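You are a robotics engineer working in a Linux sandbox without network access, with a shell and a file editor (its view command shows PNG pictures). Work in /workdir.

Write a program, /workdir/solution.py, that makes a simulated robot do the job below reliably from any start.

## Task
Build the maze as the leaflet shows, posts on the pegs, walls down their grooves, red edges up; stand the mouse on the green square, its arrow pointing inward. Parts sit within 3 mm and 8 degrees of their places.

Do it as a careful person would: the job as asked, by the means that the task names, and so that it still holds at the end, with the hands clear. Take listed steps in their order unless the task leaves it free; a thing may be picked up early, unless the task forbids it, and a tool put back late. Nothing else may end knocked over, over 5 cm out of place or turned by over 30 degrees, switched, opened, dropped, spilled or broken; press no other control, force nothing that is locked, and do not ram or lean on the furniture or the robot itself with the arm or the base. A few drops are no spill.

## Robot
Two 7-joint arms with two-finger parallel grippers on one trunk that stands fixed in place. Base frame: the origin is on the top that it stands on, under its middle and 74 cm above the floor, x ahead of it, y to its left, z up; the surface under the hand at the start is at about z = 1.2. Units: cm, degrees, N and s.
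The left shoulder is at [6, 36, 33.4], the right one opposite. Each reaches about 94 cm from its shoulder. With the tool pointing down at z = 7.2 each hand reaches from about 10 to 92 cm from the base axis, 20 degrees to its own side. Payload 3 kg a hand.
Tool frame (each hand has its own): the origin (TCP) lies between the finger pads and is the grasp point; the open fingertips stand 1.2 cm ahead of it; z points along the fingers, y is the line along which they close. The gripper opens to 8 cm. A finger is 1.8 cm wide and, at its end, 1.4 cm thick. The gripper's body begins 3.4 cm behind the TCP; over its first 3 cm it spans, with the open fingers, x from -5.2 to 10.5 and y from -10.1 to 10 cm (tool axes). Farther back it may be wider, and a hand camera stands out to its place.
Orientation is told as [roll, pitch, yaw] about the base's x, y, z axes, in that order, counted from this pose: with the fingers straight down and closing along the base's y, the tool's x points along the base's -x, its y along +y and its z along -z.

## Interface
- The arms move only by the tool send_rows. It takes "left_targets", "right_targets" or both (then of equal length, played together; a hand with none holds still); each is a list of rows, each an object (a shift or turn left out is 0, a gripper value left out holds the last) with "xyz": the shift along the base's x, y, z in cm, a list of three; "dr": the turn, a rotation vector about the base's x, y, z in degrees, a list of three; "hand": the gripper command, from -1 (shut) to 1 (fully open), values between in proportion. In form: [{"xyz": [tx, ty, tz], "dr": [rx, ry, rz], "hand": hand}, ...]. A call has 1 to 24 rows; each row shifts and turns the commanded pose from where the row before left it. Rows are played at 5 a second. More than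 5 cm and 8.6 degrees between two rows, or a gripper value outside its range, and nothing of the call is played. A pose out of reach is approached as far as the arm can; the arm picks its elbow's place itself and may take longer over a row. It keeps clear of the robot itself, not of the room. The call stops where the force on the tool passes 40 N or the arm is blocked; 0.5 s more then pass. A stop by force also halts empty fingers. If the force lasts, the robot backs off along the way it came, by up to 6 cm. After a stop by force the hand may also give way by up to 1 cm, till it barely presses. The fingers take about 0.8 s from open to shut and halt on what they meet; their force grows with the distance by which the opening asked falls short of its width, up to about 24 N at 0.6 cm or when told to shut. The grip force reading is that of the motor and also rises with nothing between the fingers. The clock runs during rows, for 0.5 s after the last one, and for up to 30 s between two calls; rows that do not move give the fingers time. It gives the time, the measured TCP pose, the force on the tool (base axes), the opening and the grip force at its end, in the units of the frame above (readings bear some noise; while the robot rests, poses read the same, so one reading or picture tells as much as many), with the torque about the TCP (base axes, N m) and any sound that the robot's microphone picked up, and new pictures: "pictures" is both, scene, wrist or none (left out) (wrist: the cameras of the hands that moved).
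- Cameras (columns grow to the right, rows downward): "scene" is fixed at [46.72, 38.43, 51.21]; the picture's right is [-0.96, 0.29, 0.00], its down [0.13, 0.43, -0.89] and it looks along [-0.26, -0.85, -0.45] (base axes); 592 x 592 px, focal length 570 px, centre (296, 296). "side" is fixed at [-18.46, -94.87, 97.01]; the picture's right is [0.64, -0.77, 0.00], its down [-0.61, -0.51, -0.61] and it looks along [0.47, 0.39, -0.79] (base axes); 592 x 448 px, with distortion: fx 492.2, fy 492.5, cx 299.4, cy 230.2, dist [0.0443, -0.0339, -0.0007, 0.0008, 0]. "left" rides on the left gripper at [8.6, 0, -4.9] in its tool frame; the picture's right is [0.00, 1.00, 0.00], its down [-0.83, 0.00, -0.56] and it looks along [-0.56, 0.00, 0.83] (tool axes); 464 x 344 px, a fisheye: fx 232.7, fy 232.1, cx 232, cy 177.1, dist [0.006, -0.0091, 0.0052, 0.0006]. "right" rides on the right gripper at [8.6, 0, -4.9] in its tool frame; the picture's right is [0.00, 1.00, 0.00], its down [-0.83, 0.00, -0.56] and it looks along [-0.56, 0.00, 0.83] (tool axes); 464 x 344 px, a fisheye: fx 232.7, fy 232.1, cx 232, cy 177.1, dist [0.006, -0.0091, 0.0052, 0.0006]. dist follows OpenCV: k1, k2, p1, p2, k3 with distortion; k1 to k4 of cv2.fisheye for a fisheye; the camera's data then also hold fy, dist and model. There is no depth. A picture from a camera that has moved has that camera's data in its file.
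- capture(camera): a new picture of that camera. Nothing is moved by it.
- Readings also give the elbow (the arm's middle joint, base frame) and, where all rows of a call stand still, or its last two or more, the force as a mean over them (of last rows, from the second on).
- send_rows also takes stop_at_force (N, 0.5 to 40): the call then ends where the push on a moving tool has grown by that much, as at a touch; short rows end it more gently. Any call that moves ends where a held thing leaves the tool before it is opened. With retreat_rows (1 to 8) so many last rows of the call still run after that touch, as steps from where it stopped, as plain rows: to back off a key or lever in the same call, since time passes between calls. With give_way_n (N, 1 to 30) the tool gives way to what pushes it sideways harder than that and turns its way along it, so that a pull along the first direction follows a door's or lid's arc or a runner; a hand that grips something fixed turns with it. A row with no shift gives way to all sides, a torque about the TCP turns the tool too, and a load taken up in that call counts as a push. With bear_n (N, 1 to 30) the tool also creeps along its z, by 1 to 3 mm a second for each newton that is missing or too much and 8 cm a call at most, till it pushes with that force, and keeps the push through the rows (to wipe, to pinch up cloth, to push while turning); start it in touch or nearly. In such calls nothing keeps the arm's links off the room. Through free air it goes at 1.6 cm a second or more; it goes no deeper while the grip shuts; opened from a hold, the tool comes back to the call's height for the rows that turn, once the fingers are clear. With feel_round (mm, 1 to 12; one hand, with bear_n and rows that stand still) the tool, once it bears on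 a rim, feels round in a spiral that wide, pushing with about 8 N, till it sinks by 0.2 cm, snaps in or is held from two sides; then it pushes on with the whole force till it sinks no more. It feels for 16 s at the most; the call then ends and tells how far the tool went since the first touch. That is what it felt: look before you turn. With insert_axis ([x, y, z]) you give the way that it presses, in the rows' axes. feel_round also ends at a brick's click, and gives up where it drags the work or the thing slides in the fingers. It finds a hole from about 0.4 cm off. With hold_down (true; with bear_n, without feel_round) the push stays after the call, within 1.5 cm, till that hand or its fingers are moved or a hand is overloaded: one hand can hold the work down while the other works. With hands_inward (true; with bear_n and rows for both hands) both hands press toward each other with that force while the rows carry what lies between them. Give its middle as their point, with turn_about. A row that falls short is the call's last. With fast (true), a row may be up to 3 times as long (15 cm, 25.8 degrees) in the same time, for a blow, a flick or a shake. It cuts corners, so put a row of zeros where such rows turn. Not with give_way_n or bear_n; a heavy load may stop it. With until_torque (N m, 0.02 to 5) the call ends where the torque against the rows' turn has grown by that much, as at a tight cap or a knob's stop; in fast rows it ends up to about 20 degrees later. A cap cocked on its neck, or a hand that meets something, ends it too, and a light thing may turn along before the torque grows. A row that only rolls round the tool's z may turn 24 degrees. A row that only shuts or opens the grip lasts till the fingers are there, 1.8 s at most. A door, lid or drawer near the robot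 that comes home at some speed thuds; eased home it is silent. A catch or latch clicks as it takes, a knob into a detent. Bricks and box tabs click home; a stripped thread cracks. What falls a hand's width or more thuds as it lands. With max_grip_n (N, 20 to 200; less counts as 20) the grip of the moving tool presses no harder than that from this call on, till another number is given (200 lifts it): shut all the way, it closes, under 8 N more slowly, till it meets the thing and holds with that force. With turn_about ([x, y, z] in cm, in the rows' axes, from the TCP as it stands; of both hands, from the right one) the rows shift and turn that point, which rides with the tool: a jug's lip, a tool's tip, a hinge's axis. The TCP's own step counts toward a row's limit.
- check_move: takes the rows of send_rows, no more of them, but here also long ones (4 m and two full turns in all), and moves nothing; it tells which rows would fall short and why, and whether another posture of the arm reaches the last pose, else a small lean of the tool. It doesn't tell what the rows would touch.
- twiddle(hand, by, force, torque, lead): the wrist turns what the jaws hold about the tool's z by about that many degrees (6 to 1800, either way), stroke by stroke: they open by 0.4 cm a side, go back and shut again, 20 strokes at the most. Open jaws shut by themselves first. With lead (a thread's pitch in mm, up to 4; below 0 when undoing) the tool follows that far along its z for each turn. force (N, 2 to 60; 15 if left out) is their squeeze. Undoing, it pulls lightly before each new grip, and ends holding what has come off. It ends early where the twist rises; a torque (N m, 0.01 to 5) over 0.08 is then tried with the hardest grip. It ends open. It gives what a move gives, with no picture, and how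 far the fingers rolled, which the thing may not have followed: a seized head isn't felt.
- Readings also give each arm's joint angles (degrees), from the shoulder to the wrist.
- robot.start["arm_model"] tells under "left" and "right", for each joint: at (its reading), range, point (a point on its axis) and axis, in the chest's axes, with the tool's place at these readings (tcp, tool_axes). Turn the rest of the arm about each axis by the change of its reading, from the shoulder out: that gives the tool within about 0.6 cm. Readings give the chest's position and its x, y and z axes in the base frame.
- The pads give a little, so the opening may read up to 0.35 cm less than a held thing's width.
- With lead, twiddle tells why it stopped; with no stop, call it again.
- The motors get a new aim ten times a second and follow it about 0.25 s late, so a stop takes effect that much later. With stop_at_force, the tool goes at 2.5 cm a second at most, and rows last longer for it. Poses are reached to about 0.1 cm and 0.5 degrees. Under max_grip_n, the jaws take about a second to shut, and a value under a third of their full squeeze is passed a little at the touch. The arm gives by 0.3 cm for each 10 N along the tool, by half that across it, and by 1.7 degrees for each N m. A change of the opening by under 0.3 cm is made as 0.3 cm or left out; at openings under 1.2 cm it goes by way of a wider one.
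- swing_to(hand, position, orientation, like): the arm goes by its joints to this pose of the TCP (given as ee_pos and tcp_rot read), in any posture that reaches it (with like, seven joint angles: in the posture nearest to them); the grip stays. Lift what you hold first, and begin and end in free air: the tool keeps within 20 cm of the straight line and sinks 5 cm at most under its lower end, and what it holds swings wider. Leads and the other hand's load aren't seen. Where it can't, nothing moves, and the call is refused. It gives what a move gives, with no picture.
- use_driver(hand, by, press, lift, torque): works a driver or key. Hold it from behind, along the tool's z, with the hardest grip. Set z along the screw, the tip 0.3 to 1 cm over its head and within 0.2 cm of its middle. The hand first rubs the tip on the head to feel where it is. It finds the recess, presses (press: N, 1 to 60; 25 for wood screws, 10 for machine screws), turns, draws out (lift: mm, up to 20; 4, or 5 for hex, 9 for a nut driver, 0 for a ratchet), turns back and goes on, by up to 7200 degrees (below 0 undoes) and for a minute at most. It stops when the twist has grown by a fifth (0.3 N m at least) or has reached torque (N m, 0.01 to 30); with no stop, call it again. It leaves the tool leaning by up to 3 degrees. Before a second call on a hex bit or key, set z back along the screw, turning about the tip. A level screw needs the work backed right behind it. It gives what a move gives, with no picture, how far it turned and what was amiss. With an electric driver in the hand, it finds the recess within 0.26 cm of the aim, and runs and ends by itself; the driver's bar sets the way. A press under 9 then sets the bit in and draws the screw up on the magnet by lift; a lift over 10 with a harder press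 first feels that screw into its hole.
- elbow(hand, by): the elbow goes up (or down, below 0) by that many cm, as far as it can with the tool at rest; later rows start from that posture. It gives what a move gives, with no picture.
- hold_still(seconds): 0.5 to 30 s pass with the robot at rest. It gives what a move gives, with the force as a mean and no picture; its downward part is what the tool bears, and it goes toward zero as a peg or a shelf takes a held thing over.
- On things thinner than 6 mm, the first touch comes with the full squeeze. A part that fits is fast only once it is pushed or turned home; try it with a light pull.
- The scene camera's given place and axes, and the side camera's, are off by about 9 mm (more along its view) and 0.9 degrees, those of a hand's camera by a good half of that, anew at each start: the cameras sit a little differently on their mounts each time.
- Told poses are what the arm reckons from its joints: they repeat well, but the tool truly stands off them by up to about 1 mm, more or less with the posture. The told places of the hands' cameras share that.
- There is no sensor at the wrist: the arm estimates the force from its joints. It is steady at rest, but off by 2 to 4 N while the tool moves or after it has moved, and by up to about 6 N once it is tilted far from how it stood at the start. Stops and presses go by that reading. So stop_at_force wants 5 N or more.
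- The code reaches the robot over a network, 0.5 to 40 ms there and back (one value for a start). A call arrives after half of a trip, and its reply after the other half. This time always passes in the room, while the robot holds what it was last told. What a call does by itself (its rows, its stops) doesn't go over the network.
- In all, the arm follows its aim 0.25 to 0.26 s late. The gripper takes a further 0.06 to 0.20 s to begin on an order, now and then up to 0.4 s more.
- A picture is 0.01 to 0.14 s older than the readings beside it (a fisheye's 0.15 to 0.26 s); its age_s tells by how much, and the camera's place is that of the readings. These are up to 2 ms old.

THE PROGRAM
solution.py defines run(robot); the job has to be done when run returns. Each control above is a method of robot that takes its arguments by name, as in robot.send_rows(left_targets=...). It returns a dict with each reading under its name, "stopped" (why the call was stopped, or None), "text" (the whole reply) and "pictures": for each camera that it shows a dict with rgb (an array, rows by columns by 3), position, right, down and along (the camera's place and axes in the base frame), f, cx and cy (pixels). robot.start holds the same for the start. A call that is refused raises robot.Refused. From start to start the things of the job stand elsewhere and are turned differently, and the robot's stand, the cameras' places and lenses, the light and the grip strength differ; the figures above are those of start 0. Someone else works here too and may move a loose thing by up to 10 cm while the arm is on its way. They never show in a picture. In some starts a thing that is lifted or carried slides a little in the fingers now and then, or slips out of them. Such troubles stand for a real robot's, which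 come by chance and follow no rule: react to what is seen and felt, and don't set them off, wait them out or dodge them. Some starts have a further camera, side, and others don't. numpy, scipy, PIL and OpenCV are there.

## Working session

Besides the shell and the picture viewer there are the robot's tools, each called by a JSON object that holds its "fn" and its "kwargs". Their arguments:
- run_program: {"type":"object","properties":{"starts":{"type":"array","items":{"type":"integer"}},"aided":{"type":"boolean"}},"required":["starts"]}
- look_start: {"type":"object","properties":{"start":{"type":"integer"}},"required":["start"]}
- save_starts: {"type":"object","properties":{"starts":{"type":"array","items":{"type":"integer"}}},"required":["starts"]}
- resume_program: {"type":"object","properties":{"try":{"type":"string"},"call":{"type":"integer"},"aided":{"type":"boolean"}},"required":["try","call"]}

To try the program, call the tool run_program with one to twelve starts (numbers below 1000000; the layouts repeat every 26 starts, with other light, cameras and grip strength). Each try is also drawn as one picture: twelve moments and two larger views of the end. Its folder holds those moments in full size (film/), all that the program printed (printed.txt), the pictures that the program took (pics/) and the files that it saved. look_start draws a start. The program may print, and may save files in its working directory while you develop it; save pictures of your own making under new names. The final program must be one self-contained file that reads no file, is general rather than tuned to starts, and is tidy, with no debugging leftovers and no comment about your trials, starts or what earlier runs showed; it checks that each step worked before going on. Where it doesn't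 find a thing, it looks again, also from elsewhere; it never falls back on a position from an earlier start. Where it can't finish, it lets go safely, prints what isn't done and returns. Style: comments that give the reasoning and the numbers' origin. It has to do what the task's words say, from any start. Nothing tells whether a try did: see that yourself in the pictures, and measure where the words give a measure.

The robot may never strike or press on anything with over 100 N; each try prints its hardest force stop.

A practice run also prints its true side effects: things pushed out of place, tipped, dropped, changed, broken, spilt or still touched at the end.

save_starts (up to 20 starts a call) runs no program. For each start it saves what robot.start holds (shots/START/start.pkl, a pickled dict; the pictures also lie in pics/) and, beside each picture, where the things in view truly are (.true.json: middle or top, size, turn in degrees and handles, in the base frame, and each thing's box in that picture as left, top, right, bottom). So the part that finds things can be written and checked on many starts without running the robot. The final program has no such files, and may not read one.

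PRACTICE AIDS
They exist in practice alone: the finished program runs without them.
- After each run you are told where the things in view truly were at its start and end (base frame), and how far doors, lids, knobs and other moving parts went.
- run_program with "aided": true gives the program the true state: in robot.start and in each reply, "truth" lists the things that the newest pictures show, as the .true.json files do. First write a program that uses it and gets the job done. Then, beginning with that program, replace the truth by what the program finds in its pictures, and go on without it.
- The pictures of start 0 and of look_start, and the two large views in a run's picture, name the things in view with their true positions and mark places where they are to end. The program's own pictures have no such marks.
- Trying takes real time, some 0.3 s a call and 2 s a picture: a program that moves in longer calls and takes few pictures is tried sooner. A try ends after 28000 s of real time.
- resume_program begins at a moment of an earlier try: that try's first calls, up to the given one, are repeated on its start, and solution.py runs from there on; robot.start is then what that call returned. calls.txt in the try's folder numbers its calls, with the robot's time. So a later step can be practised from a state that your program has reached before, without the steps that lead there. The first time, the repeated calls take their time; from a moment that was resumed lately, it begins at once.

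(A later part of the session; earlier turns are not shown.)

```bash
cd /workdir; cat src/80_plan.py src/90_work.py; cat dev/build.py dev/lib.py dev/brief.sh dev/feas.py dev/dry.py dev/show.py dev/truth.py
```

```text
# ---------------------------------------------------------------------------
# Choosing a part, an arm and a grip
# ---------------------------------------------------------------------------

HOVER = 6.5  # over a grip's pose: a held part's foot then passes 1.7 cm over the rim
SLACK = 0.7  # how much wider than a part the fingers open to let it go


class Grip:
    """How a hand holds a part: the TCP at place in the part's frame, turned to a side, and
    tilted about the line on which the fingers close (above 0 the camera goes up). Where
    nothing else reaches, the hand may come rolled and skewed; the closing pads then turn
    the part to suit them."""

    def __init__(self, kind, place, side=0, tilt=0, roll=0, skew=0, cost=0):
        self.kind, self.true = kind, not (roll or skew)
        self.holding = pose(place=place) @ turn('z', side) @ turn('y', tilt) @ DOWN
        coming = pose(place=place) @ turn('z', side + skew) @ turn('x', roll) @ turn('y', tilt) @ DOWN
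        self.width = np.ptp(self.between(self.holding, (0,), 0))
        # The fingers pass the part with 0.5 cm to spare, all the way down.
        passed = self.between(coming, np.arange(0, HEIGHT, 0.6), 0.25)
        self.coming, self.opening = coming @ shift(y=(passed.min() + passed.max()) / 2), np.ptp(passed) + 1.0
        self.cost = cost + abs(tilt) / 30 + abs(roll) / 15 + abs(skew) / 20
        self.name = (round(place[0], 1), side, round(tilt), round(roll), round(skew)) #DEV

    def between(self, tool, heights, margin):
        """Where along the closing line the part lies in the fingers' way."""
        x, y, z = np.vstack([apply(inv(shift(z=height) @ tool), CLOUD[self.kind]) for height in heights]).T
        return y[(np.abs(x) < 0.9 + margin) & (z < 1.2 + margin)]


def upright_grip(kind, offset, tilt, roll=0, skew=0):
    """The pads cover the upper half of a post or wall; a little less where the box on the hand's back comes low."""
    return Grip(kind, (offset, 0, 2.8 + max(tilt - 40, 0) / 100), 0, tilt, roll, skew, abs(offset) / 3)


def mouse_grips(tilt, roll=0, skew=0):
    """By its block from before and behind, by its wheels, or from nose to tail."""
    lowest = 1.2 * np.cos(np.radians(tilt)) + 0.9 * abs(np.sin(np.radians(tilt))) + abs(roll) / 20  # a pad's corner
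    return [Grip('mouse', (x, 0, clear + lowest), side + flip, tilt, roll, skew, cost) for flip in (0, 180)
            for x, clear, side, cost in ((BLOCK_AT, 0.9, 90, 0), (BLOCK_AT, 0.5, 0, 0.3), (0, 0.17, 90, 1.5))]


def fine_grips(kind):
    """Those that are exact enough to build with."""
    tilts = (0, 12, -10, 24)
    if kind == 'mouse':
        return [grip for tilt in tilts for grip in mouse_grips(tilt)]
    if kind == 'post':
        return [upright_grip(kind, 0, tilt) for tilt in tilts]
    # A wall right before an arm's base can be put in only from the side, held by its very end.
    sideways = [(3, 36), (3.6, 48), (3.9, 60)]
    return [upright_grip(kind, *each) for each in list(itertools.product((0, 1.8, -1.8, 3), tilts)) + sideways]


@functools.cache
def all_grips(kind):
    """All those that will do to move a part to a handier place, cheapest first."""
    dice, tilts = np.random.default_rng(0), (0, 12, -10, 24, -22, 36, 48, 60)
    if kind == 'mouse':
        grips = [grip for each in itertools.product(tilts, (0, 12, -12), (0, 18, -18)) for grip in mouse_grips(*each)]
    else:
        offsets, skew = ((0, 1.8, -1.8, 3, -3, 3.9, -3.9, 4.4, -4.4), 60) if kind == 'wall' else ((0,), 35)
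        grips = [upright_grip(kind, offset, tilt) for offset in offsets[:7] for tilt in tilts]
        grips += [upright_grip(kind, dice.choice(offsets), dice.choice(tilts + (60, 60, -26)), dice.choice((0, dice.uniform(-26, 26))),
                               dice.uniform(-skew, skew)) for _ in range(250 * len(offsets))]
    return sorted((grip for grip in grips if grip.opening <= 8), key=lambda grip: grip.cost)


FINE_GRIPS = {kind: sorted(fine_grips(kind), key=lambda grip: grip.cost) for kind in HALF}


class Way:
    """A way straight down for a hand that stands at tool in a part's frame. Of the part's
    like poses it takes the one that suits the arm best; it may have to end short of it."""

    def __init__(self, space, frame, tool, opening, turns=(0,), shorts=(0,)):
        self.cost, self.frame, self.postures, self.short = np.inf, frame, [], 0
        shape = np.vstack([HAND, finger_balls(opening)])
        for short, angle in itertools.product(shorts, turns):
            if short < self.cost:
                turned = frame @ turn('z', angle)
                cost, postures = space.descent([shift(z=height) @ turned @ tool for height in (short, HOVER / 2, HOVER)], shape)
                if cost + short < self.cost:
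                    self.cost, self.frame, self.postures, self.short = cost + short, turned, postures, short


class Carry:
    """One part taken from where it stands to a slot, or without a slot to a free spot."""

    def __init__(self, cost=np.inf, arm=None, part=None, grip=None, fetch=None, bring=None, slot=None):
        self.cost, self.arm, self.part, self.grip = cost, arm, part, grip
        self.fetch, self.bring, self.slot = fetch, bring, slot


class Planner(Surveyor):

    def __init__(self, robot):
        super().__init__(robot)
        self.mishaps = []  # (arm, grip, where it went wrong)

    def distrust(self, arm, grip, frame):
        """The cost of trying again what went wrong at a place, or something like it."""
        return sum(4 if old is grip else 0.7 for each, old, where in self.mishaps if each is arm and apart(where, frame) < 2)

    def way_to_part(self, space, part, grip):
        way = Way(space, part.frame, grip.coming, grip.opening, ALIKE[part.kind])
        way.cost += self.distrust(space.arm, grip, part.frame)
        return way

    def way_to_slot(self, space, slot, tool, width, turns):
        # A wall that is well in its grooves may be let go early; it slides down by itself.
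        return Way(space, self.room.board @ seat(slot), tool, width + SLACK, turns, (0, 0.8, 1.4, 2.0) if slot[0] == 'wall' else (0,))

    def direct(self, slot, parts, without=(), known=None):
        """The cheapest carry of one of these parts straight into a slot. The ways to the slot are kept in known."""
        best, known = Carry(), {} if known is None else known
        for arm in sorted(self.arms, key=self.handicap):
            space = self.space(arm, without)
            for grip in FINE_GRIPS[slot[0]]:
                cost = self.handicap(arm) + grip.cost + self.distrust(arm, grip, self.room.board @ seat(slot))
                if cost >= best.cost:
                    continue
                if (arm, grip) not in known:
                    known[arm, grip] = self.way_to_slot(space, slot, grip.holding, grip.width, ALIKE[slot[0]])
                bring = known[arm, grip]
                for part in parts:
                    if cost + bring.cost < best.cost:
                        fetch = self.way_to_part(space, part, grip)
                        if cost + bring.cost + fetch.cost < best.cost:
                            best = Carry(cost + bring.cost + fetch.cost, arm, part, grip, fetch, bring, slot)
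        return best

    def pick(self, parts, without=()):
        """The cheapest way to take up one of these parts at all."""
        best = Carry()
        for arm, part in itertools.product(self.arms, parts):
            space = self.space(arm, without)
            for grip in all_grips(part.kind):
                cost = self.handicap(arm) + grip.cost
                if cost >= best.cost:
                    break
                fetch = self.way_to_part(space, part, grip)
                if cost + fetch.cost < best.cost:
                    best = Carry(cost + fetch.cost, arm, part, grip, fetch)
        return best

    def spots(self, without=()):
        """Free places on the table beside and before the board, the roomiest first."""
        things = Boxes(self.room.things(without) + self.room.blockers(self.arms[0]))
        spots = [self.room.board @ shift(x, y) for x in range(-20, 9, 4) for y in range(-48, 49, 4)]
        spots = [(things.distance(spot[:3, 3] + Z), spot) for spot in spots if self.room.on_table(spot)]
        return [spot for room, spot in sorted(spots, key=lambda each: -each[0]) if room > 5.5]

    def staging(self, arm, kind, tool, opening, slot, without=()):
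        """The way down to a free spot from which a part can best go into a slot, or without a slot to any."""
        space, known, options = self.space(arm, without), {}, []
        for spot in self.spots(without):
            for yaw in range(0, 360 // len(ALIKE[kind]), 45):
                bring = Way(space, spot @ turn('z', yaw), tool, opening, ALIKE[kind])
                if bring.cost < np.inf:
                    onward = self.direct(slot, [Loose(kind, bring.frame)], without, known).cost if slot else 0
                    options.append((bring.cost + min(onward, 100) + self.distrust(arm, None, spot), bring))
            if sum(cost < 100 for cost, _ in options) > 12 or len(options) > 150:
                break
        if not options:
            raise Failed(f'there is no free spot to set a {kind} down')
        return min(options, key=lambda option: option[0])[1]

    def relay(self, carry, slot):
        """Completes a pick with a free spot to set the part down on."""
        if carry.part:
            kind = carry.part.kind
            carry.bring = self.staging(carry.arm, kind, carry.grip.holding, carry.grip.width + SLACK,
                                       slot if slot[0] == kind else None, [carry.part])
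        return carry

    def plans(self, slot):
        """Carries toward filling a slot, in the order of preference; some may be impossible."""
        parts = [part for part in self.room.loose if part.kind == slot[0]]
        others = [part for part in self.room.loose if part.kind != slot[0]]
        if slot[0] == 'wall' and slot[1][1] == slot[2][1] == 0:
            # A wall in the open side would fence in what stands right before it.
            yield self.relay(self.pick([part for part in self.room.loose if apart(part.frame, self.room.board @ seat(slot)) < 8]), slot)
        yield self.direct(slot, parts)
        yield self.relay(self.pick(parts), slot)
        # Parts of other kinds may stand in the way.
        hemmed = self.pick(parts, others).part
        for other in sorted(others, key=lambda other: apart(other.frame, hemmed.frame))[:3] if hemmed else ():
            yield self.relay(self.pick([other]), slot)

    def plan(self, slot):
        for carry in self.plans(slot):
            if carry.part:
                return carry
        raise Failed(f'no {slot[0]} is within reach')

    def order(self, step):
        """A step's slots, those nearest to an arm's base first: the hand has least room there."""
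        return sorted(step, key=lambda slot: min(apart(self.room.board @ seat(slot), pose(place=arm.shoulder)) for arm in self.arms))


# ---------------------------------------------------------------------------
# Taking parts up and putting them in
# ---------------------------------------------------------------------------

ENTRY = {'post': PEG[1], 'wall': HEIGHT, 'mouse': 0.0}  # how high a part's foot is where it meets its peg or grooves


class Fitter(Planner):

    def find_again(self, arm, part):
        """A close look at a part and what is round it; someone may have moved it."""
        view = arm.look()
        self.observe(arm, view)
        if part in self.room.loose:
            frame, share = fit_standing(view, part.kind, part.frame, self.room.blockers(arm))
            note('again', untwist(inv(part.frame) @ frame).round(2), round(share, 2)) #DEV
            if share > 0.5:
                part.frame, part.seen_from = frame, norm(frame[:3, 3] - view.camera[:3, 3])
                return
            self.room.loose.remove(part)
        self.survey(first=[part.frame[:2, 3]])
        raise Failed(f'a {part.kind} is no longer where it stood')

    def fetch(self, carry):
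        arm, part, grip = carry.arm, carry.part, carry.grip
        self.calibrate(arm)
        arm.jaws(grip.opening)
        self.go(arm, carry.fetch.postures)
        self.find_again(arm, part)
        frame = nearest_alike(part.kind, part.frame, carry.fetch.frame)
        off, tool = untwist(inv(carry.fetch.frame) @ frame), frame @ grip.coming
        if (norm(off[:3]) > 1.5 or abs(off[5]) > 12 or Way(self.space(arm), frame, grip.coming, grip.opening).cost == np.inf
                or not arm.can_reach(tool)):
            raise Failed(f'the {part.kind} cannot be taken as planned')
        if not (arm.move(shift(z=HOVER / 2) @ tool) and arm.move(tool, 0.5, stop_at_force=8)):
            raise Failed(f'the fingers met something on their way down to a {part.kind}')
        arm.jaws(0)
        if abs(arm.opening - grip.width) > 0.4:
            arm.jaws(grip.opening)
            raise Failed(f'the fingers did not close on the {part.kind}')
        self.room.loose.remove(part)
        arm.held = Held(part.kind, inv(grip.holding), arm.opening)
        arm.rise(tool[2, 3] + HOVER)

    def sight_held(self, arm):
        """Takes a picture and reads from it how the part sits in the fingers by now."""
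        view = arm.look()
        frame, share = fit_held(view, arm.held)
        if share < 0.4:
            raise Failed(f'the {arm.held.kind} does not show in the fingers as it should')
        arm.held.frame = frame
        return view

    def aim(self, arm, place):
        """The tool's pose that puts the held part at a place on the board.

        Part and board are measured in one picture, so the errors of arm and camera cancel."""
        board = self.sight_board(arm, self.sight_held(arm), near=place)
        return (self.room.board if board is None else board) @ place @ inv(arm.held.frame)

    def lower(self, arm, tool, height, force):
        """Straight down till the tool is this high over a pose, or is stopped by this force."""
        return arm.move(shift(z=tool[2, 3] + height - arm.tool[2, 3]) @ arm.tool, 0.15, stop_at_force=force)

    def let_go(self, arm):
        width, arm.held = arm.held.width, None
        arm.jaws(width + SLACK)
        arm.rise(arm.tool[2, 3] + HOVER - 1)

    def insert(self, carry):
        arm, slot, short = carry.arm, carry.slot, carry.bring.short
        kind, place, entry = slot[0], inv(self.room.board) @ carry.bring.frame, ENTRY[slot[0]]
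        self.go(arm, carry.bring.postures)
        for attempt in range(5):
            tool = self.aim(arm, place)
            if Way(self.space(arm), tool, np.eye(4), arm.held.width + SLACK, shorts=(short,)).cost == np.inf and attempt: note('WAY?') #DEV
            arm.move(shift(z=entry + 1.2) @ tool)
            tool = self.aim(arm, place)
            note('target', tool[:3, 3].round(3)) #DEV
            if not arm.can_reach(shift(z=short) @ tool):
                raise Failed(f'the hand cannot come down to {slot}')
            if TEST and not attempt: tool = shift(*TEST[len(self.room.built) % len(TEST)]) @ tool #DEV
            arm.move(shift(z=entry + 0.3) @ tool)
            arm.settle(shift(z=entry + 0.3) @ tool)
            if kind == 'mouse':
                break
            if not self.lower(arm, tool, entry - 0.5, 6):
                note('blocked', (arm.tool[:3, 3] - tool[:3, 3]).round(3)) #DEV
                arm.play_rows([{}], bear_n=8, feel_round=3, insert_axis=[0, 0, -1])
                note('FEEL', (arm.tool[:3, 3] - tool[:3, 3]).round(3), arm.reading['text'][:500].replace('\n', ' | ')) #DEV
            before = arm.held.frame
            self.sight_held(arm)
            foot = inv(tool @ before) @ arm.tool @ arm.held.frame
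            note('engaged?', untwist(foot).round(2)) #DEV
            tool = tool @ before @ inv(arm.held.frame)
            if foot[2, 3] < entry - 0.3 and norm(untwist(foot)[3:]) < 2.5:
                break
            arm.rise(tool[2, 3] + entry + 2)
        else:
            raise Failed(f'the {kind} does not go into {slot}')
        if arm.tool[2, 3] > tool[2, 3] + short + 0.4:
            self.lower(arm, tool, short + 0.3, 12)
        if not short:
            self.lower(arm, tool, -0.2, 7)
        note('seated', (arm.tool[:3, 3] - tool[:3, 3]).round(3)) #DEV
        self.room.built[slot] = place
        self.let_go(arm)
        view = arm.look()
        board = self.sight_board(arm, view, near=place)
        board = self.room.board if board is None else board
        frame, share = fit(view, TOP_EDGES[kind], board @ place, [0.2, 0.2, 0.3, 1, 1, 5], (6, 4, 3, 2, 2))
        note('result', slot, untwist(inv(board @ place) @ frame).round(2), round(share, 2)) #DEV

    def set_down(self, arm, way):
        self.go(arm, way.postures)
        self.observe(arm, self.sight_held(arm))
        kind, tool = arm.held.kind, way.frame @ inv(arm.held.frame)
        arm.move(shift(z=1.0) @ tool, 1.0, stop_at_force=8)
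        self.lower(arm, tool, -0.3, 5)
        note('set down', (arm.tool[:3, 3] - tool[:3, 3]).round(3)) #DEV
        self.room.loose.append(Loose(kind, way.frame))
        self.let_go(arm)


# ---------------------------------------------------------------------------
# The job
# ---------------------------------------------------------------------------

TEST = [(0.2, 0), (0, 0.2), (-0.1, -0.1), (0, 0)] #DEV
class Builder(Fitter):

    def back_off(self, arm):
        """Gets a hand into free air, and empty."""
        arm.rise(FLOOR + HEIGHT + HOVER)
        if arm.held:
            way = self.staging(arm, arm.held.kind, inv(arm.held.frame), arm.held.width + SLACK, None)
            self.set_down(arm, way)

    def fill(self, slot):
        for _ in range(12):
            self.survey()
            carry = self.plan(slot)
            where = carry.fetch.frame
            note('PLAN', slot, carry.arm.side, carry.part.kind, carry.part.frame[:2, 3].round(1), carry.grip.name, round(carry.cost, 2), 'direct short %.1f' % carry.bring.short if carry.slot else 'relay', carry.bring.frame[:2, 3].round(1)) #DEV
            try:
                self.fetch(carry)
                where = carry.bring.frame
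                if carry.slot:
                    return self.insert(carry)
                self.set_down(carry.arm, carry.bring)
            except Slipped as loss:
                note('LOSS', loss, untwist(loss.frame).round(1)) #DEV
                carry.arm.look() #DEV
                carry.arm.rise(FLOOR + HEIGHT + HOVER)
                self.survey(first=[loss.frame[:2, 3]])
            except Failed as fault:
                note('FAULT', fault) #DEV
                self.mishaps.append((carry.arm, carry.grip, where))
                self.back_off(carry.arm)
        raise Failed(f'{slot} could not be filled')

    def build(self):
        arm = self.locate_board()
        self.calibrate(arm)
        self.locate_leaflet(arm)
        for step in LEAFLET:
            for slot in self.order(step):
                self.fill(slot)
        for arm in self.arms:
            self.park(arm)


def run(robot):
    try:
        Builder(robot).build()
    except Failed as fault:
        print('Not done:', fault)
import glob,sys
final='final' in sys.argv
extra=[a for a in sys.argv[1:] if a.endswith('.py')]
src=''.join(open(f).read() for f in sorted(glob.glob('/workdir/src/*.py'))+extra)
if final: src=''.join(l for l in src.splitlines(True) if not l.rstrip().endswith('#DEV'))
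compile(src,'solution.py','exec')
open('/workdir/solution.py','w').write(src); print(len(src.splitlines()),'lines')
import glob, pickle, numpy as np
from PIL import Image
def load(upto='99'):
    g={'log':lambda *a:None,'note':print,'keep':lambda *a:None}
    fs=[f for f in sorted(glob.glob('/workdir/src/*.py')) if f.split('/')[-1][:2]<=upto and 'dev' not in f.split('/')[-1]]
    src=''.join(open(f).read() for f in fs)
    open('/tmp/sol_lib.py','w').write(src)
    exec(compile(src,'/tmp/sol_lib.py','exec'),g)
    return g
def getview(G,f):
    d=pickle.load(open(f,'rb')); v=G['View'](d['pic'],d['tool'],d['mount'],d['opening']); v.d=d; return v
#!/bin/bash
grep -n "PLAN\|held\|blocked\|FEEL\|engaged\|seated\|result\|FAULT\|LOSS\|SLIP\|TEXT\|REFUSED\|check_move\|gone\|WAY\|set down" $1/log.txt | cut -c1-${2:-170} | grep -v "STOP stopped in row 1 (right hand): it sank" | sed 's/  # //; s/  */ /g'
import sys; sys.path.insert(0,'dev')
from lib import *; from truth import *
import time
G=load('80'); globals().update(G)
class Rb: pass
def world(i):
    r=Rb(); r.start=pickle.load(open(f'shots/{i}/start.pkl','rb'))
    P=Planner(r); room=P.room
    room.board=flat(36.45,YC[i]+0.4,0); room.leaflet=room.board@shift(18,1)
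    room.loose=[Loose(k,flat(x,y,a+(90 if k=='mouse' else 0))) for k,x,y,a in things(i)]
    return P
def G2(kind,level):
    out=[]
    tilts=[(0,12,24,-10),(0,12,24,36,48,60,-10,-22),(0,20,40,55,-15,-25)][level]
    offs=[0] if kind!='wall' else [(0,1.8,-1.8),(0,1.8,-1.8,3,-3,3.9,-3.9),(0,3.3,-3.3)][level]
    mis=[(0,0)] if level<2 else [(r,y) for r in (0,15,-15,26,-26) for y in (0,20,-20,40,-40,60,-60)]
    for t in tilts:
        for o in offs:
            for r,y in mis:
                out.append((abs(t)/40+abs(o)/4+abs(r)/15+abs(y)/20,(t,o,r,y),shift(o,0,2.8+max(t-40,0)/100 if kind!='mouse' else 2.35)@turn('z',y)@turn('x',r)@turn('y',t)@DOWN))
    return sorted(out,key=lambda g:g[0])
WID={'post':1.6,'wall':1.0,'mouse':2.6}
def best(P,kind,frame,level,without,lifts=(0,3,6.5),op=1.0):
    b=(np.inf,)
    for arm in P.arms:
        if norm(frame[:2,3]-arm.shoulder[:2])>100: continue
        sp=P.space(arm,without)
        for c,name,g in G2(kind,level):
            if c>b[0]: break
            for fl in {'post':(0,90,180,270),'wall':(0,180),'mouse':(0,90,180,270)}[kind]:
                shape=np.vstack([HAND,finger_balls((4.6 if kind=='mouse' and fl in (0,180) else WID[kind])+op+(abs(name[3])/20+abs(name[2])/20))])
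                t=frame@(shift(-1.47) if kind=='mouse' else np.eye(4))@turn('z',fl)@g
                cc,Q=sp.descent([shift(z=h)@t for h in lifts],shape)
                if cc+c<b[0]: b=(round(float(cc+c),2),arm.side,name,fl,Q[0].round().astype(int).tolist())
    return b
if __name__=='__main__':
    t0=time.time()
    for i in map(int,sys.argv[1:]):
        P=world(i); room=P.room
        todo=list(room.loose)
        for level in (0,0,0,1,1,2,2):
            for p in list(todo):
                b=best(P,p.kind,p.frame,level,p)
                if b[0]<np.inf:
                    todo.remove(p); room.loose.remove(p)
                    if level>0: print(i,p.kind,p.frame[:2,3],round(yaw_of(p.frame)),'level',level,b,flush=True)
        for p in todo: print(i,p.kind,p.frame[:2,3],round(yaw_of(p.frame)),'INFEASIBLE',flush=True)
    print(time.time()-t0)
import sys; sys.path.insert(0,'dev')
from feas import *
LEAF={}
try: LEAF=eval(open('dev/leaf.txt').read())
except Exception: pass
for i in map(int,sys.argv[1:]):
    P=world(i); room=P.room; t0=time.time()
    P.handicap=lambda arm: 0.3*(arm is not last[0]); last=[P.arms[0]]
    for arm in P.arms: arm.reading=dict(arm.reading); arm.reading[arm.side+'_joint angles']=list(room.parked(arm))
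    if i in LEAF: room.leaflet=room.board@flat(*LEAF[i])
    else:
        ys=[(inv(room.board)@p.frame)[1,3] for p in room.loose if (inv(room.board)@p.frame)[0,3]>17]
        room.leaflet=room.board@shift(18,min([0]+[y-25 for y in ys if y>0])+max([0]+[y+25 for y in ys if y<0]))
    n=0
    try:
      for step in LEAFLET:
        for slot in P.order(step):
            for k in range(5):
                c=P.plan(slot); n+=1; last[0]=c.arm
                if c.cost>5.5 or not c.slot or slot[0]=="mouse" and c.cost>1.6: print(i,slot,c.arm.side,c.part.kind,c.part.frame[:2,3].round(1),c.grip.name,'%.1f'%c.cost,'direct short %.1f'%c.bring.short if c.slot else 'relay %s'%c.bring.frame[:2,3].round(),flush=True)
                room.loose.remove(c.part)
                if c.slot: room.built[slot]=seat(slot); break
                room.loose.append(Loose(c.part.kind,c.bring.frame))
            else: raise Failed('loop')
    except Failed as e: print(i,slot,'FAILED',e,[(p.kind,p.frame[:2,3].round(1)) for p in room.loose if p.kind==slot[0]])
    print(i,'carries',n,'cpu %.0f'%(time.time()-t0),flush=True)
import sys,pickle,numpy as np,cv2
from PIL import Image
# show.py out scale cols flip files...
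out,sc,cols,flip=sys.argv[1],float(sys.argv[2]),int(sys.argv[3]),int(sys.argv[4])
ims=[]
for f in sys.argv[5:]:
    crop=None
    if '@' in f: f,c=f.split('@'); crop=[int(x) for x in c.split(',')]
    if f.endswith('.pkl'):
        d=pickle.load(open(f,'rb')); im=d['pic']['rgb'] if 'pic' in d else d['rgb']
    else: im=np.array(Image.open(f).convert('RGB'))
    if crop: im=im[crop[1]:crop[3],crop[0]:crop[2]]
    if flip: im=im[::-1,::-1]
    im=cv2.resize(np.ascontiguousarray(im),None,fx=sc,fy=sc,interpolation=cv2.INTER_CUBIC)
    cv2.putText(im,f.split('/')[-1][:-4],(3,14),cv2.FONT_HERSHEY_SIMPLEX,0.5,(0,255,255),1)
    ims.append(im)
h=max(x.shape[0] for x in ims); w=max(x.shape[1] for x in ims)
rows=-(-len(ims)//cols)
M=np.zeros((h*rows,w*cols,3),np.uint8)
for j,x in enumerate(ims): M[(j//cols)*h:(j//cols)*h+x.shape[0],(j%cols)*w:(j%cols)*w+x.shape[1]]=x
Image.fromarray(M).save(out)
import numpy as np, glob, json
YC={0:-49,1:-39,2:-29,3:-39,4:-19,5:-29,6:1,7:-29,8:-39,9:1,10:-49,11:1,12:-29,13:-19,14:-39,15:-29,16:1,17:-19,18:-49,19:-29,20:-39,21:-49,22:-29,23:1,24:-39,25:-19}
def things(i):
    Tt={}
    for f in glob.glob(f'/workdir/shots/{i%26}/pics/*.true.json'):
        for t in json.load(open(f))['things']: Tt[(t['name'],tuple(t['centre']))]=t
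    return [(t['name'].split()[1],t['centre'][0],t['centre'][1],t['yaw']) for t in Tt.values()]
```

```bash
cd /workdir; cat dev/t15.py; for s in 3 12; do echo == $s; grep -c REFUSED runs/013_start$s/log.txt; grep "REFUSED\|check_move\|FAULT" runs/013_start$s/log.txt | cut -c1-200 | head -20; done; ls runs/013_start21 | head -100 | tr '\n' ' '
```

```text
import sys,re; sys.path.insert(0,'dev')
from feas import *
P=world(3); D=[]
for f in glob.glob('runs/01[356]_start*/log.txt'):
    last={}; held={}
    for l in open(f):
        m=re.search(r'SW (\w+) (\[.*?\]) (\[.*?\]) (\w+)',l)
        if m: D.append((m.group(4)=='OK',True,'r',np.array(eval(m.group(2))),np.array(eval(m.group(3))))); last['r']=None; continue
        m=re.search(r'REFUSED swing (\w+) (\[.*?\]) (\[.*?\])',l)
        if m: D.append((False,held[m.group(1)[0]],m.group(1)[0],np.array(eval(m.group(2))),np.array(eval(m.group(3))))); continue
        m=re.match(r'\s+[\d.]+ ([lr]) (\S+) .* w([\d.]+) g([\d.]+) j(\[.*?\])',l)
        if m:
            s=m.group(1); j=np.array(eval(m.group(5)),float)
            if m.group(2).startswith('swing') and last.get(s) is not None: D.append((True,held[s],s,last[s],j))
            last[s]=j; held[s]=float(m.group(4))>10 and float(m.group(3))>0.5
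pickle.dump(D,open('/tmp/sw.pkl','wb'))
D=[d for d in D if d[1] and d[2]=='r']; arm=P.arms[0]
print(len(D),sum(not d[0] for d in D))
def jac(q):
    T=arm.links(np.vstack([q,q+np.eye(7)*0.01]))[0]
    return np.array([np.r_[(t[:3,3]-T[0,:3,3])/100,np.radians(untwist(t@inv(T[0]))[3:])] for t in T[1:]]).T/np.radians(0.01)
F=[]
for ok,h,s,A,B in D:
    Q=np.linspace(A,B,21); T,M=arm.links(Q); pl=T[:,:3,3]
    rv=untwist(inv(T[0])@T[-1])[3:]
    dev=max(norm(untwist(inv(T[0]@twist(np.r_[0,0,0,rv*k/20]))@T[k])[3:]) for k in range(21))
    sv=np.array([np.linalg.svd(jac(q))[1][-1] for q in Q])
    d=pl[-1]-pl[0]; u=np.clip((pl-pl[0])@d/(d@d+1e-9),0,1)
    F.append(dict(ok=ok,dev=dev,turn=norm(rv),sv=sv.min(),svA=sv[0],svB=sv[-1],dist=norm(d),jmax=abs(B-A).max(),q6min=Q[:,5].min(),q5max=abs(Q[:,4]).max(),q6B=B[5],q5B=abs(B[4]),q6A=A[5],
      astray=norm(pl-pl[0]-u[:,None]*d).max(),sink=min(pl[0,2],pl[-1,2])-pl[:,2].min(),zA=pl[0,2],zB=pl[-1,2],q2=abs(Q[:,1]).min(),q4=Q[:,3].max(),dq5=abs(B-A)[4],dq7=abs(B-A)[6],dq6=abs(B-A)[5]))
ok=np.array([f['ok'] for f in F])
for k in F[0]:
    if k=='ok': continue
    v=np.array([f[k] for f in F]); auc=(v[~ok][:,None]>v[ok][None]).mean()
    print('%7s auc %.2f'%(k,auc),'ref',np.percentile(v[~ok],[0,10,50,90,100]).round(2),'ok',np.percentile(v[ok],[0,10,50,90,100]).round(2))
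== 3
14
  # check_move: right hand would fall short: row 1 (row 1: the arm would meet the robot's body; short by 1.2 cm and 5.0 degrees; no clear posture reaches the last pose from here; it does with the tool
  # FAULT the hand cannot come down to ('wall', (1, 0), (2, 0))
  # REFUSED swing right [24.0, 35.0, 33.0, 113.0, -43.0, 47.0, -51.0] [-8.0, 7.0, 11.0, 142.0, -111.0, -8.0, -107.0] [ 50.4 -22.2  17. ] [  12.   27. -134.]
  # REFUSED swing right [24.0, 35.0, 33.0, 113.0, -43.0, 47.0, -51.0] [-12.0, 6.0, 15.0, 142.0, -111.0, -8.0, -106.0] [ 50.3 -22.   17.1] [  11.   28. -134.]
  # REFUSED swing right [7.0, 10.0, 15.0, 139.0, -78.0, 16.0, -92.0] [-11.0, 3.0, -5.0, 154.0, -108.0, -11.0, -138.0] [ 43.6 -34.   13.3] [  14.   17. -125.]
  # REFUSED swing right [7.0, 10.0, 15.0, 139.0, -78.0, 16.0, -92.0] [4.0, 3.0, -18.0, 144.0, -112.0, -16.0, -136.0] [ 50.9 -33.5  19.6] [  22.   22. -117.]
  # REFUSED swing right [7.0, 10.0, 15.0, 139.0, -78.0, 16.0, -92.0] [4.0, 6.0, -8.0, 128.0, -116.0, -12.0, -122.0] [ 61.  -28.9  26. ] [  33.   27. -114.]
  # REFUSED swing right [7.0, 10.0, 15.0, 139.0, -78.0, 16.0, -92.0] [7.0, 7.0, -12.0, 128.0, -114.0, -13.0, -124.0] [ 60.9 -29.1  25.1] [  32.   26. -114.]
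  # FAULT no clear way for the right arm
  # REFUSED swing right [-77.0, -10.0, 95.0, 133.0, 116.0, 24.0, 41.0] [-108.0, 10.0, 69.0, 156.0, 154.0, -22.0, 75.0] [ 22.  -53.   10.5] [-0.  0. 90.]
  # REFUSED swing right [-77.0, -10.0, 95.0, 133.0, 116.0, 24.0, 41.0] [-105.0, 9.0, 66.0, 156.0, 157.0, -22.0, 72.0] [ 22.  -53.   10.5] [ 0. -0. 90.]
  # REFUSED swing right [-77.0, -10.0, 95.0, 133.0, 116.0, 24.0, 41.0] [-85.0, 7.0, 83.0, 134.0, 147.0, 2.0, 51.0] [ 57.6 -41.3  23.4] [-27.  40. 148.]
  # REFUSED swing right [-90.0, 9.0, 89.0, 135.0, 141.0, 0.0, 57.0] [-113.0, 12.0, 76.0, 157.0, 148.0, -23.0, 83.0] [ 22.  -53.   10.5] [ 0.  0. 90.]
  # REFUSED swing right [-124.0, 4.0, 58.0, 160.0, -2.0, 27.0, -164.0] [-67.0, -0.0, 45.0, 159.0, -79.0, -1.0, -37.0] [ 45.  -42.8  13.5] [-19.   9.  92.]
  # REFUSED swing right [-124.0, 4.0, 58.0, 160.0, -2.0, 27.0, -164.0] [-71.0, -0.0, 48.0, 159.0, -81.0, -1.0, -36.0] [ 45.  -42.5  13.4] [-19.   9.  92.]
  # REFUSED swing right [-74.0, 13.0, 56.0, 150.0, -69.0, 7.0, -48.0] [-32.0, 4.0, 45.0, 161.0, -154.0, -16.0, 77.0] [ 25.3 -24.2   9.9] [ -0. -10.  90.]
  # REFUSED swing right [-50.0, 17.0, 57.0, 145.0, -104.0, -4.0, 12.0] [-36.0, 5.0, 50.0, 160.0, -156.0, -16.0, 80.0] [ 25.3 -24.2   9.9] [ -0. -10.  90.]
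== 12
9
  # REFUSED swing right [-113.0, 20.0, 83.0, 162.0, 126.0, -25.0, -70.0] [-69.0, -20.0, 104.0, 155.0, 45.0, 28.0, -96.0] [ 41.3 -19.1  10.5] [ 0.  0. 90.]
  # REFUSED swing right [-113.0, 20.0, 83.0, 162.0, 126.0, -25.0, -70.0] [-68.0, -23.0, 103.0, 154.0, 49.0, 30.0, -99.0] [ 41.3 -19.1  10.5] [-0.  0. 90.]
  # REFUSED swing right [-86.0, 13.0, 96.0, 148.0, 92.0, -2.0, -87.0] [-72.0, -16.0, 105.0, 156.0, 38.0, 25.0, -91.0] [ 41.3 -19.1  10.5] [ 0.  0. 90.]
  # FAULT the wall does not show in the fingers as it should
  # REFUSED swing right [-41.0, 8.0, -12.0, 156.0, 5.0, 16.0, -53.0] [-33.0, -2.0, 25.0, 150.0, 77.0, -16.0, -22.0] [ 50.  -56.2  23.6] [ 23. -31. -74.]
  # REFUSED swing right [-7.0, 8.0, 13.0, 150.0, 70.0, -11.0, -18.0] [12.0, 16.0, 44.0, 145.0, 153.0, -25.0, -11.0] [ 25.4 -14.2   9.8] [  0.   0. -90.]
  # REFUSED swing right [-7.0, 8.0, 13.0, 150.0, 70.0, -11.0, -18.0] [-5.0, 1.0, 50.0, 150.0, 74.0, 8.0, 36.0] [43.  -7.1 17.4] [ 24.  16. -60.]
  # REFUSED swing right [-7.0, 8.0, 13.0, 150.0, 70.0, -11.0, -18.0] [-7.0, -3.0, 52.0, 149.0, 78.0, 11.0, 33.0] [42.7 -5.8 19.2] [ 26.  17. -58.]
  # REFUSED swing right [-7.0, 8.0, 13.0, 150.0, 70.0, -11.0, -18.0] [-8.0, -20.0, 45.0, 144.0, 86.0, 24.0, 30.0] [48.5 -5.2 34. ] [ 44.  21. -55.]
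  # REFUSED swing right [-7.0, 8.0, 13.0, 150.0, 70.0, -11.0, -18.0] [-8.0, -30.0, 47.0, 143.0, 91.0, 33.0, 28.0] [45. -1. 39.] [ 50.  21. -46.]
  # FAULT no clear way for the right arm
calls.txt film film.png log.txt pics printed.txt solution.py v001.pkl v002.pkl v003.pkl v004.pkl v005.pkl v006.pkl v007.pkl v008.pkl v009.pkl v010.pkl v011.pkl v012.pkl v013.pkl v014.pkl v015.pkl v016.pkl v017.pkl v018.pkl v019.pkl v020.pkl v021.pkl v022.pkl v023.pkl v024.pkl v025.pkl v026.pkl v027.pkl v028.pkl v029.pkl v030.pkl v031.pkl v032.pkl v033.pkl v034.pkl v035.pkl v036.pkl v037.pkl v038.pkl v039.pkl v040.pkl v041.pkl v042.pkl v043.pkl v044.pkl v045.pkl v046.pkl v047.pkl v048.pkl v049.pkl v050.pkl v051.pkl v052.pkl v053.pkl v054.pkl v055.pkl v056.pkl v057.pkl v058.pkl v059.pkl v060.pkl v061.pkl v062.pkl v063.pkl v064.pkl v065.pkl v066.pkl v067.pkl v068.pkl v069.pkl v070.pkl v071.pkl v072.pkl v073.pkl v074.pkl v075.pkl v076.pkl v077.pkl v078.pkl v079.pkl v080.pkl v081.pkl v082.pkl v083.pkl v084.pkl v085.pkl v086.pkl v087.pkl v088.pkl v089.pkl v090.pkl v091.pkl v092.pkl v093.pkl 
```

```bash
cd /workdir; grep -n "SLIPPED\|LOSS" -A14 runs/013_start21/log.txt | cut -c1-150 | head -40;  grep -n "SLIPPED" -B3 -A14 runs/013_start4/log.txt | cut -c1-150 | head -30
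```

```text
344:    273.9 r SLIPPED [39.81, -55.22, 12.05] [-0.6, -10.1, 170.1] F[1.2, 0.3, -0.9] w0.0 g31.2 j[-8, 2, -21, 152, -3, 36, -196] STOP stopped (right 
345:  # LOSS a wall slipped out of the fingers [ 3.98e+01 -5.52e+01  9.30e+00  1.00e-01 -9.00e-01  1.70e+02]
346-  # view v040 cpu 22
347-    276.6 r swing(1) [41.52, -55.65, 21.23] [-0.3, 18.0, 149.5] F[2.2, 0.5, 1.6] w0.0 g31.0 j[-19, -18, -12, 165, -12, 15, -170] 
348-  # view v041 cpu 23
349-  # sight board 0.99 [-0.069  0.004  0.031  0.024  0.053 -0.033]
350-  #   seen mouse [  7.99 -73.18] 44.7 0.72
351-  #   seen wall [ 40.11 -84.32] 114.1 1.0
352-  #   seen wall [ 33.55 -72.98] 15.5 1.0
353-  #   seen post [ 20.68 -58.16] -0.6 1.0
354-  # new post [ 20.7 -58.2] -1
355-    279.6 r swing(1) [34.55, -77.51, 32.84] [-0.2, 34.8, 119.5] F[1.9, 1.5, 1.2] w0.0 g30.9 j[-42, -18, -16, 151, -26, 12, -155] 
356-  # view v042 cpu 23
357-  # sight board 0.9 [-0.013  0.042  0.027 -0.034  0.004 -0.052]
358-  # adjust [ 36.468 -48.624   0.      0.      0.      0.051] [ 0.486 -0.357 -0.288 -0.703  0.201 -0.221  0.     0.     0.     0.
359-  0.     0.   ] [-0.2  0.7  0.5 -0.4  0.  -0.5]
140-    63.4 r rows [24.56, 12.53, 2.81] [-0.1, 23.9, 84.4] F[0.4, 2.0, 1.3] w2.64 g0.0 j[51, 38, 20, 112, -22, 57, 2] 
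141-    64.5 r rows [24.56, 12.54, 2.81] [0.0, 24.4, 84.4] F[0.7, 0.9, 1.6] w1.58 g28.8 j[51, 39, 20, 112, -22, 58, 2] 
142-    66.0 r rows [24.51, 12.48, 9.28] [0.0, 24.3, 84.5] F[1.0, 0.2, -1.5] w1.58 g28.6 j[49, 31, 23, 114, -19, 63, -1] 
143:    67.4 r SLIPPED [35.7, -0.52, 13.31] [-6.8, 15.0, 48.3] F[0.1, 0.1, 2.0] w0.0 g19.8 j[39, 12, 12, 133, -11, 50, 11] STOP stopped (right hand): 
144-  # LOSS a post slipped out of the fingers [ 36.2  -0.4  10.6  -2.2 -11.2  50.4]
145-  # view v013 cpu 8
146-    70.5 r swing(0) [40.12, 1.67, 21.18] [0.2, 34.2, 29.9] F[0.1, 0.2, 1.8] w0.0 g19.8 j[32, 22, 14, 106, 4, 86, 15] 
147-  # view v014 cpu 8
148-  # sight board 0.93 [ 0.013  0.057 -0.019  0.128  0.087  0.021]
149-  #   seen wall [14.68  1.89] 94.6 1.0
150-  #   seen post [15.6  24.59] 121.8 1.0
151-  #   seen post [21.12 23.08] 131.3 1.0
152-  #   seen wall [34.53 22.17] 38.3 1.0
153-  # gone wall [38.2 10.1]
154-    74.5 r swing(6) [40.18, -53.79, 33.11] [-0.3, 34.5, -30.3] F[0.3, 1.3, 1.3] w0.0 g20.1 j[-7, -6, -21, 123, 0, 97, 4] 
155-  # view v015 cpu 9
156-  # sight board 0.92 [ 0.004  0.024  0.009 -0.081 -0.009  0.026]
157-  # adjust [ 3.6426e+01 -1.8523e+01  0.0000e+00  0.0000e+00  0.0000e+00  1.8000e-02] [ 0.135 -0.026  0.021 -0.123  0.086 -0.275  0.     0.     0. 
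```

```bash
cd /workdir; python dev/show.py /tmp/a.png 1.3 3 0 runs/013_start21/v040.pkl runs/013_start21/v041.pkl runs/013_start21/v042.pkl runs/013_start4/v013.pkl runs/013_start4/v014.pkl runs/013_start4/v016.pkl
```

```text
(no output)
```

View /tmp/a.png

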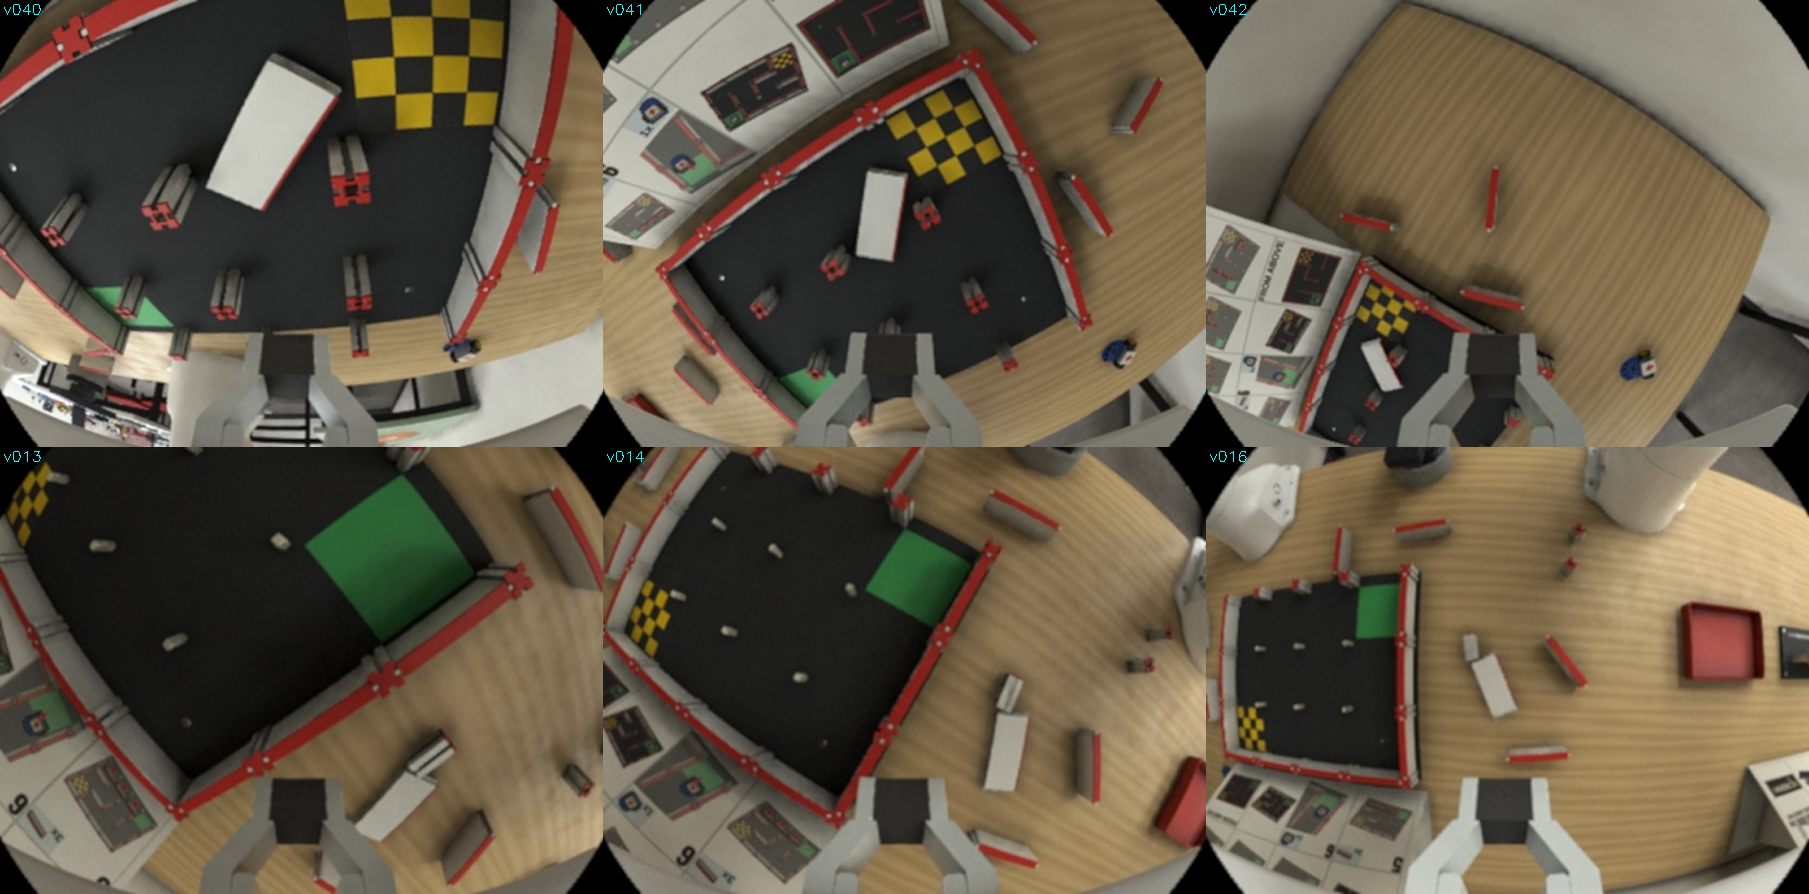

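```bash
cd /workdir; grep -n "REFUSED swing left" runs/01*/log.txt | cut -c1-230 | awk -F: '{print}' | sort -u -t']' -k2,2 | head -20; grep -h "other arm" runs/01*/log.txt runs/01*/printed.txt runs/01*/calls.txt | cut -c1-260 | sort | uniq -c | sort -rn | head; grep -h "seen wall" runs/013_start3/log.txt runs/013_start12/log.txt runs/013_start21/log.txt runs/013_start4/log.txt | awk '{print $NF}' | sort -n | awk '{a[int($1*10)]++} END {for(k=0;k<=10;k++) print k/10, a[k]}'
```

```text
runs/013_start4/log.txt:1372:  # REFUSED swing left [5.0, 24.0, 68.0, 138.0, 116.0, 4.0, 26.0] [-11.0, 13.0, 73.0, 165.0, 151.0, -24.0, 32.0] [15.5 24.6  9.3] [ -0. -10. 121.]
runs/013_start4/log.txt:1370:  # REFUSED swing left [8.0, 23.0, 57.0, 131.0, 64.0, 27.0, 26.0] [-14.0, 14.0, 77.0, 166.0, 147.0, -25.0, 37.0] [15.5 24.6  9.3] [ -0. -10. 121.]
runs/013_start4/log.txt:1369:  # REFUSED swing left [8.0, 23.0, 57.0, 131.0, 64.0, 27.0, 26.0] [-16.0, 16.0, 81.0, 167.0, 143.0, -26.0, 42.0] [15.5 24.6  9.3] [ -0. -10. 121.]
runs/013_start4/log.txt:1376:  # REFUSED swing left [5.0, 14.0, 64.0, 138.0, 146.0, -8.0, 27.0] [-2.0, 10.0, 62.0, 164.0, 159.0, -23.0, 22.0] [15.5 24.6  9.3] [ -0. -10. 121.]
runs/013_start4/log.txt:1680:  # REFUSED swing left [-21.0, -3.0, 71.0, 138.0, 23.0, -10.0, -15.0] [-4.0, 10.0, 64.0, 164.0, 157.0, -23.0, 24.0] [15.5 24.6  9.3] [ -0. -10. 121.]
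runs/013_start4/log.txt:1671:  # REFUSED swing left [-57.0, -18.0, 69.0, 155.0, -107.0, 4.0, -55.0] [-57.0, -18.0, 97.0, 166.0, -144.0, -25.0, -55.0] [15.5 24.6  9.3] [ -0. -10. 121.]
runs/013_start4/log.txt:1672:  # REFUSED swing left [-57.0, -18.0, 69.0, 155.0, -107.0, 4.0, -55.0] [-59.0, -16.0, 100.0, 166.0, -148.0, -25.0, -50.0] [15.5 24.6  9.3] [ -0. -10. 121.]
runs/013_start4/log.txt:1674:  # REFUSED swing left [-52.0, -8.0, 88.0, 151.0, -117.0, -9.0, -58.0] [-61.0, -15.0, 103.0, 165.0, -152.0, -24.0, -45.0] [15.5 24.6  9.3] [ -0. -10. 121.]
runs/013_start4/log.txt:1676:  # REFUSED swing left [-51.0, -3.0, 100.0, 147.0, -127.0, -15.0, -53.0] [-64.0, -13.0, 107.0, 165.0, -155.0, -23.0, -40.0] [15.5 24.6  9.3] [ -0. -10. 121.]
runs/013_start4/log.txt:1678:  # REFUSED swing left [-53.0, -11.0, 98.0, 141.0, -126.0, -12.0, -54.0] [-67.0, -11.0, 112.0, 164.0, -159.0, -23.0, -35.0] [15.5 24.6  9.3] [ -0. -10. 121.]
runs/013_start4/log.txt:1374:  # REFUSED swing left [4.0, 26.0, 72.0, 141.0, 145.0, -10.0, 22.0] [-7.0, 11.0, 68.0, 165.0, 155.0, -23.0, 27.0] [15.5 24.6  9.3] [ -0. -10. 121.]
runs/013_start4/log.txt:1378:  # REFUSED swing left [9.0, 8.0, 55.0, 136.0, 152.0, -7.0, 21.0] [4.0, 8.0, 54.0, 164.0, 162.0, -22.0, 17.0] [15.5 24.6  9.3] [ -0. -10. 121.]
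runs/013_start21/log.txt:1162:  # REFUSED swing left [48.0, 58.0, 39.0, 52.0, -27.0, 74.0, -67.0] [44.0, 81.0, 70.0, 52.0, -70.0, 80.0, -87.0] [ 28.6 -39.1  10.5] [   0.    0. -180.]
runs/013_start21/log.txt:1159:  # REFUSED swing left [41.0, 42.0, 21.0, 83.0, -11.0, 54.0, -36.0] [50.0, 66.0, 40.0, 58.0, -22.0, 64.0, -68.0] [ 26.4 -40.1  13.3] [  -3.  -16. -146.]
runs/013_start21/log.txt:1304:  # REFUSED swing left [-8.0, 14.0, 80.0, 94.0, 8.0, 56.0, -19.0] [52.0, 68.0, 44.0, 57.0, -43.0, 69.0, -90.0] [ 26.8 -39.1  10.5] [   0.    0. -180.]
runs/013_start21/log.txt:1305:  # REFUSED swing left [-8.0, 14.0, 80.0, 94.0, 8.0, 56.0, -19.0] [56.0, 65.0, 34.0, 58.0, -33.0, 66.0, -93.0] [ 26.8 -39.1  10.5] [   0.    0. -180.]
runs/013_start21/log.txt:1157:  # REFUSED swing left [41.0, 42.0, 21.0, 83.0, -11.0, 54.0, -36.0] [56.0, 66.0, 33.0, 55.0, -33.0, 67.0, -95.0] [ 28.6 -39.1  10.5] [  -0.    0. -180.]
runs/013_start21/log.txt:1164:  # REFUSED swing left [48.0, 58.0, 39.0, 52.0, -27.0, 74.0, -67.0] [59.0, 18.0, -10.0, 137.0, 7.0, 26.0, 89.0] [39.1 -1.9  9.3] [-0.  0. 45.]
runs/013_start21/log.txt:1160:  # REFUSED swing left [41.0, 42.0, 21.0, 83.0, -11.0, 54.0, -36.0] [60.0, 60.0, 18.0, 59.0, 1.0, 59.0, -75.0] [ 28.4 -40.1  13.1] [  -1.  -16. -144.]
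runs/013_start21/log.txt:1307:  # REFUSED swing left [32.0, 46.0, 56.0, 66.0, 1.0, 60.0, -63.0] [60.0, 62.0, 25.0, 58.0, -25.0, 64.0, -96.0] [ 26.8 -39.1  10.5] [   0.   -0. -180.]
      1     check: left hand would fall short: row 1 (row 1: the arm would meet the other arm; short by 3.7 cm and 13.0 degrees; no clear posture reaches the last pose from here; it does with the tool turned by [-15.0, 0.0, 0.0] degrees about the base axes)
      1     check: left hand would fall short: row 1 (row 1: the arm would meet the other arm; short by 2.0 cm and 4.0 degrees; no clear posture reaches the last pose from here; it does with the tool turned by [-24.0, -16.0, 8.0] degrees about the base axes)
0 
0.1 
0.2 
0.3 
0.4 
0.5 6
0.6 16
0.7 3
0.8 10
0.9 122
1 1102
```

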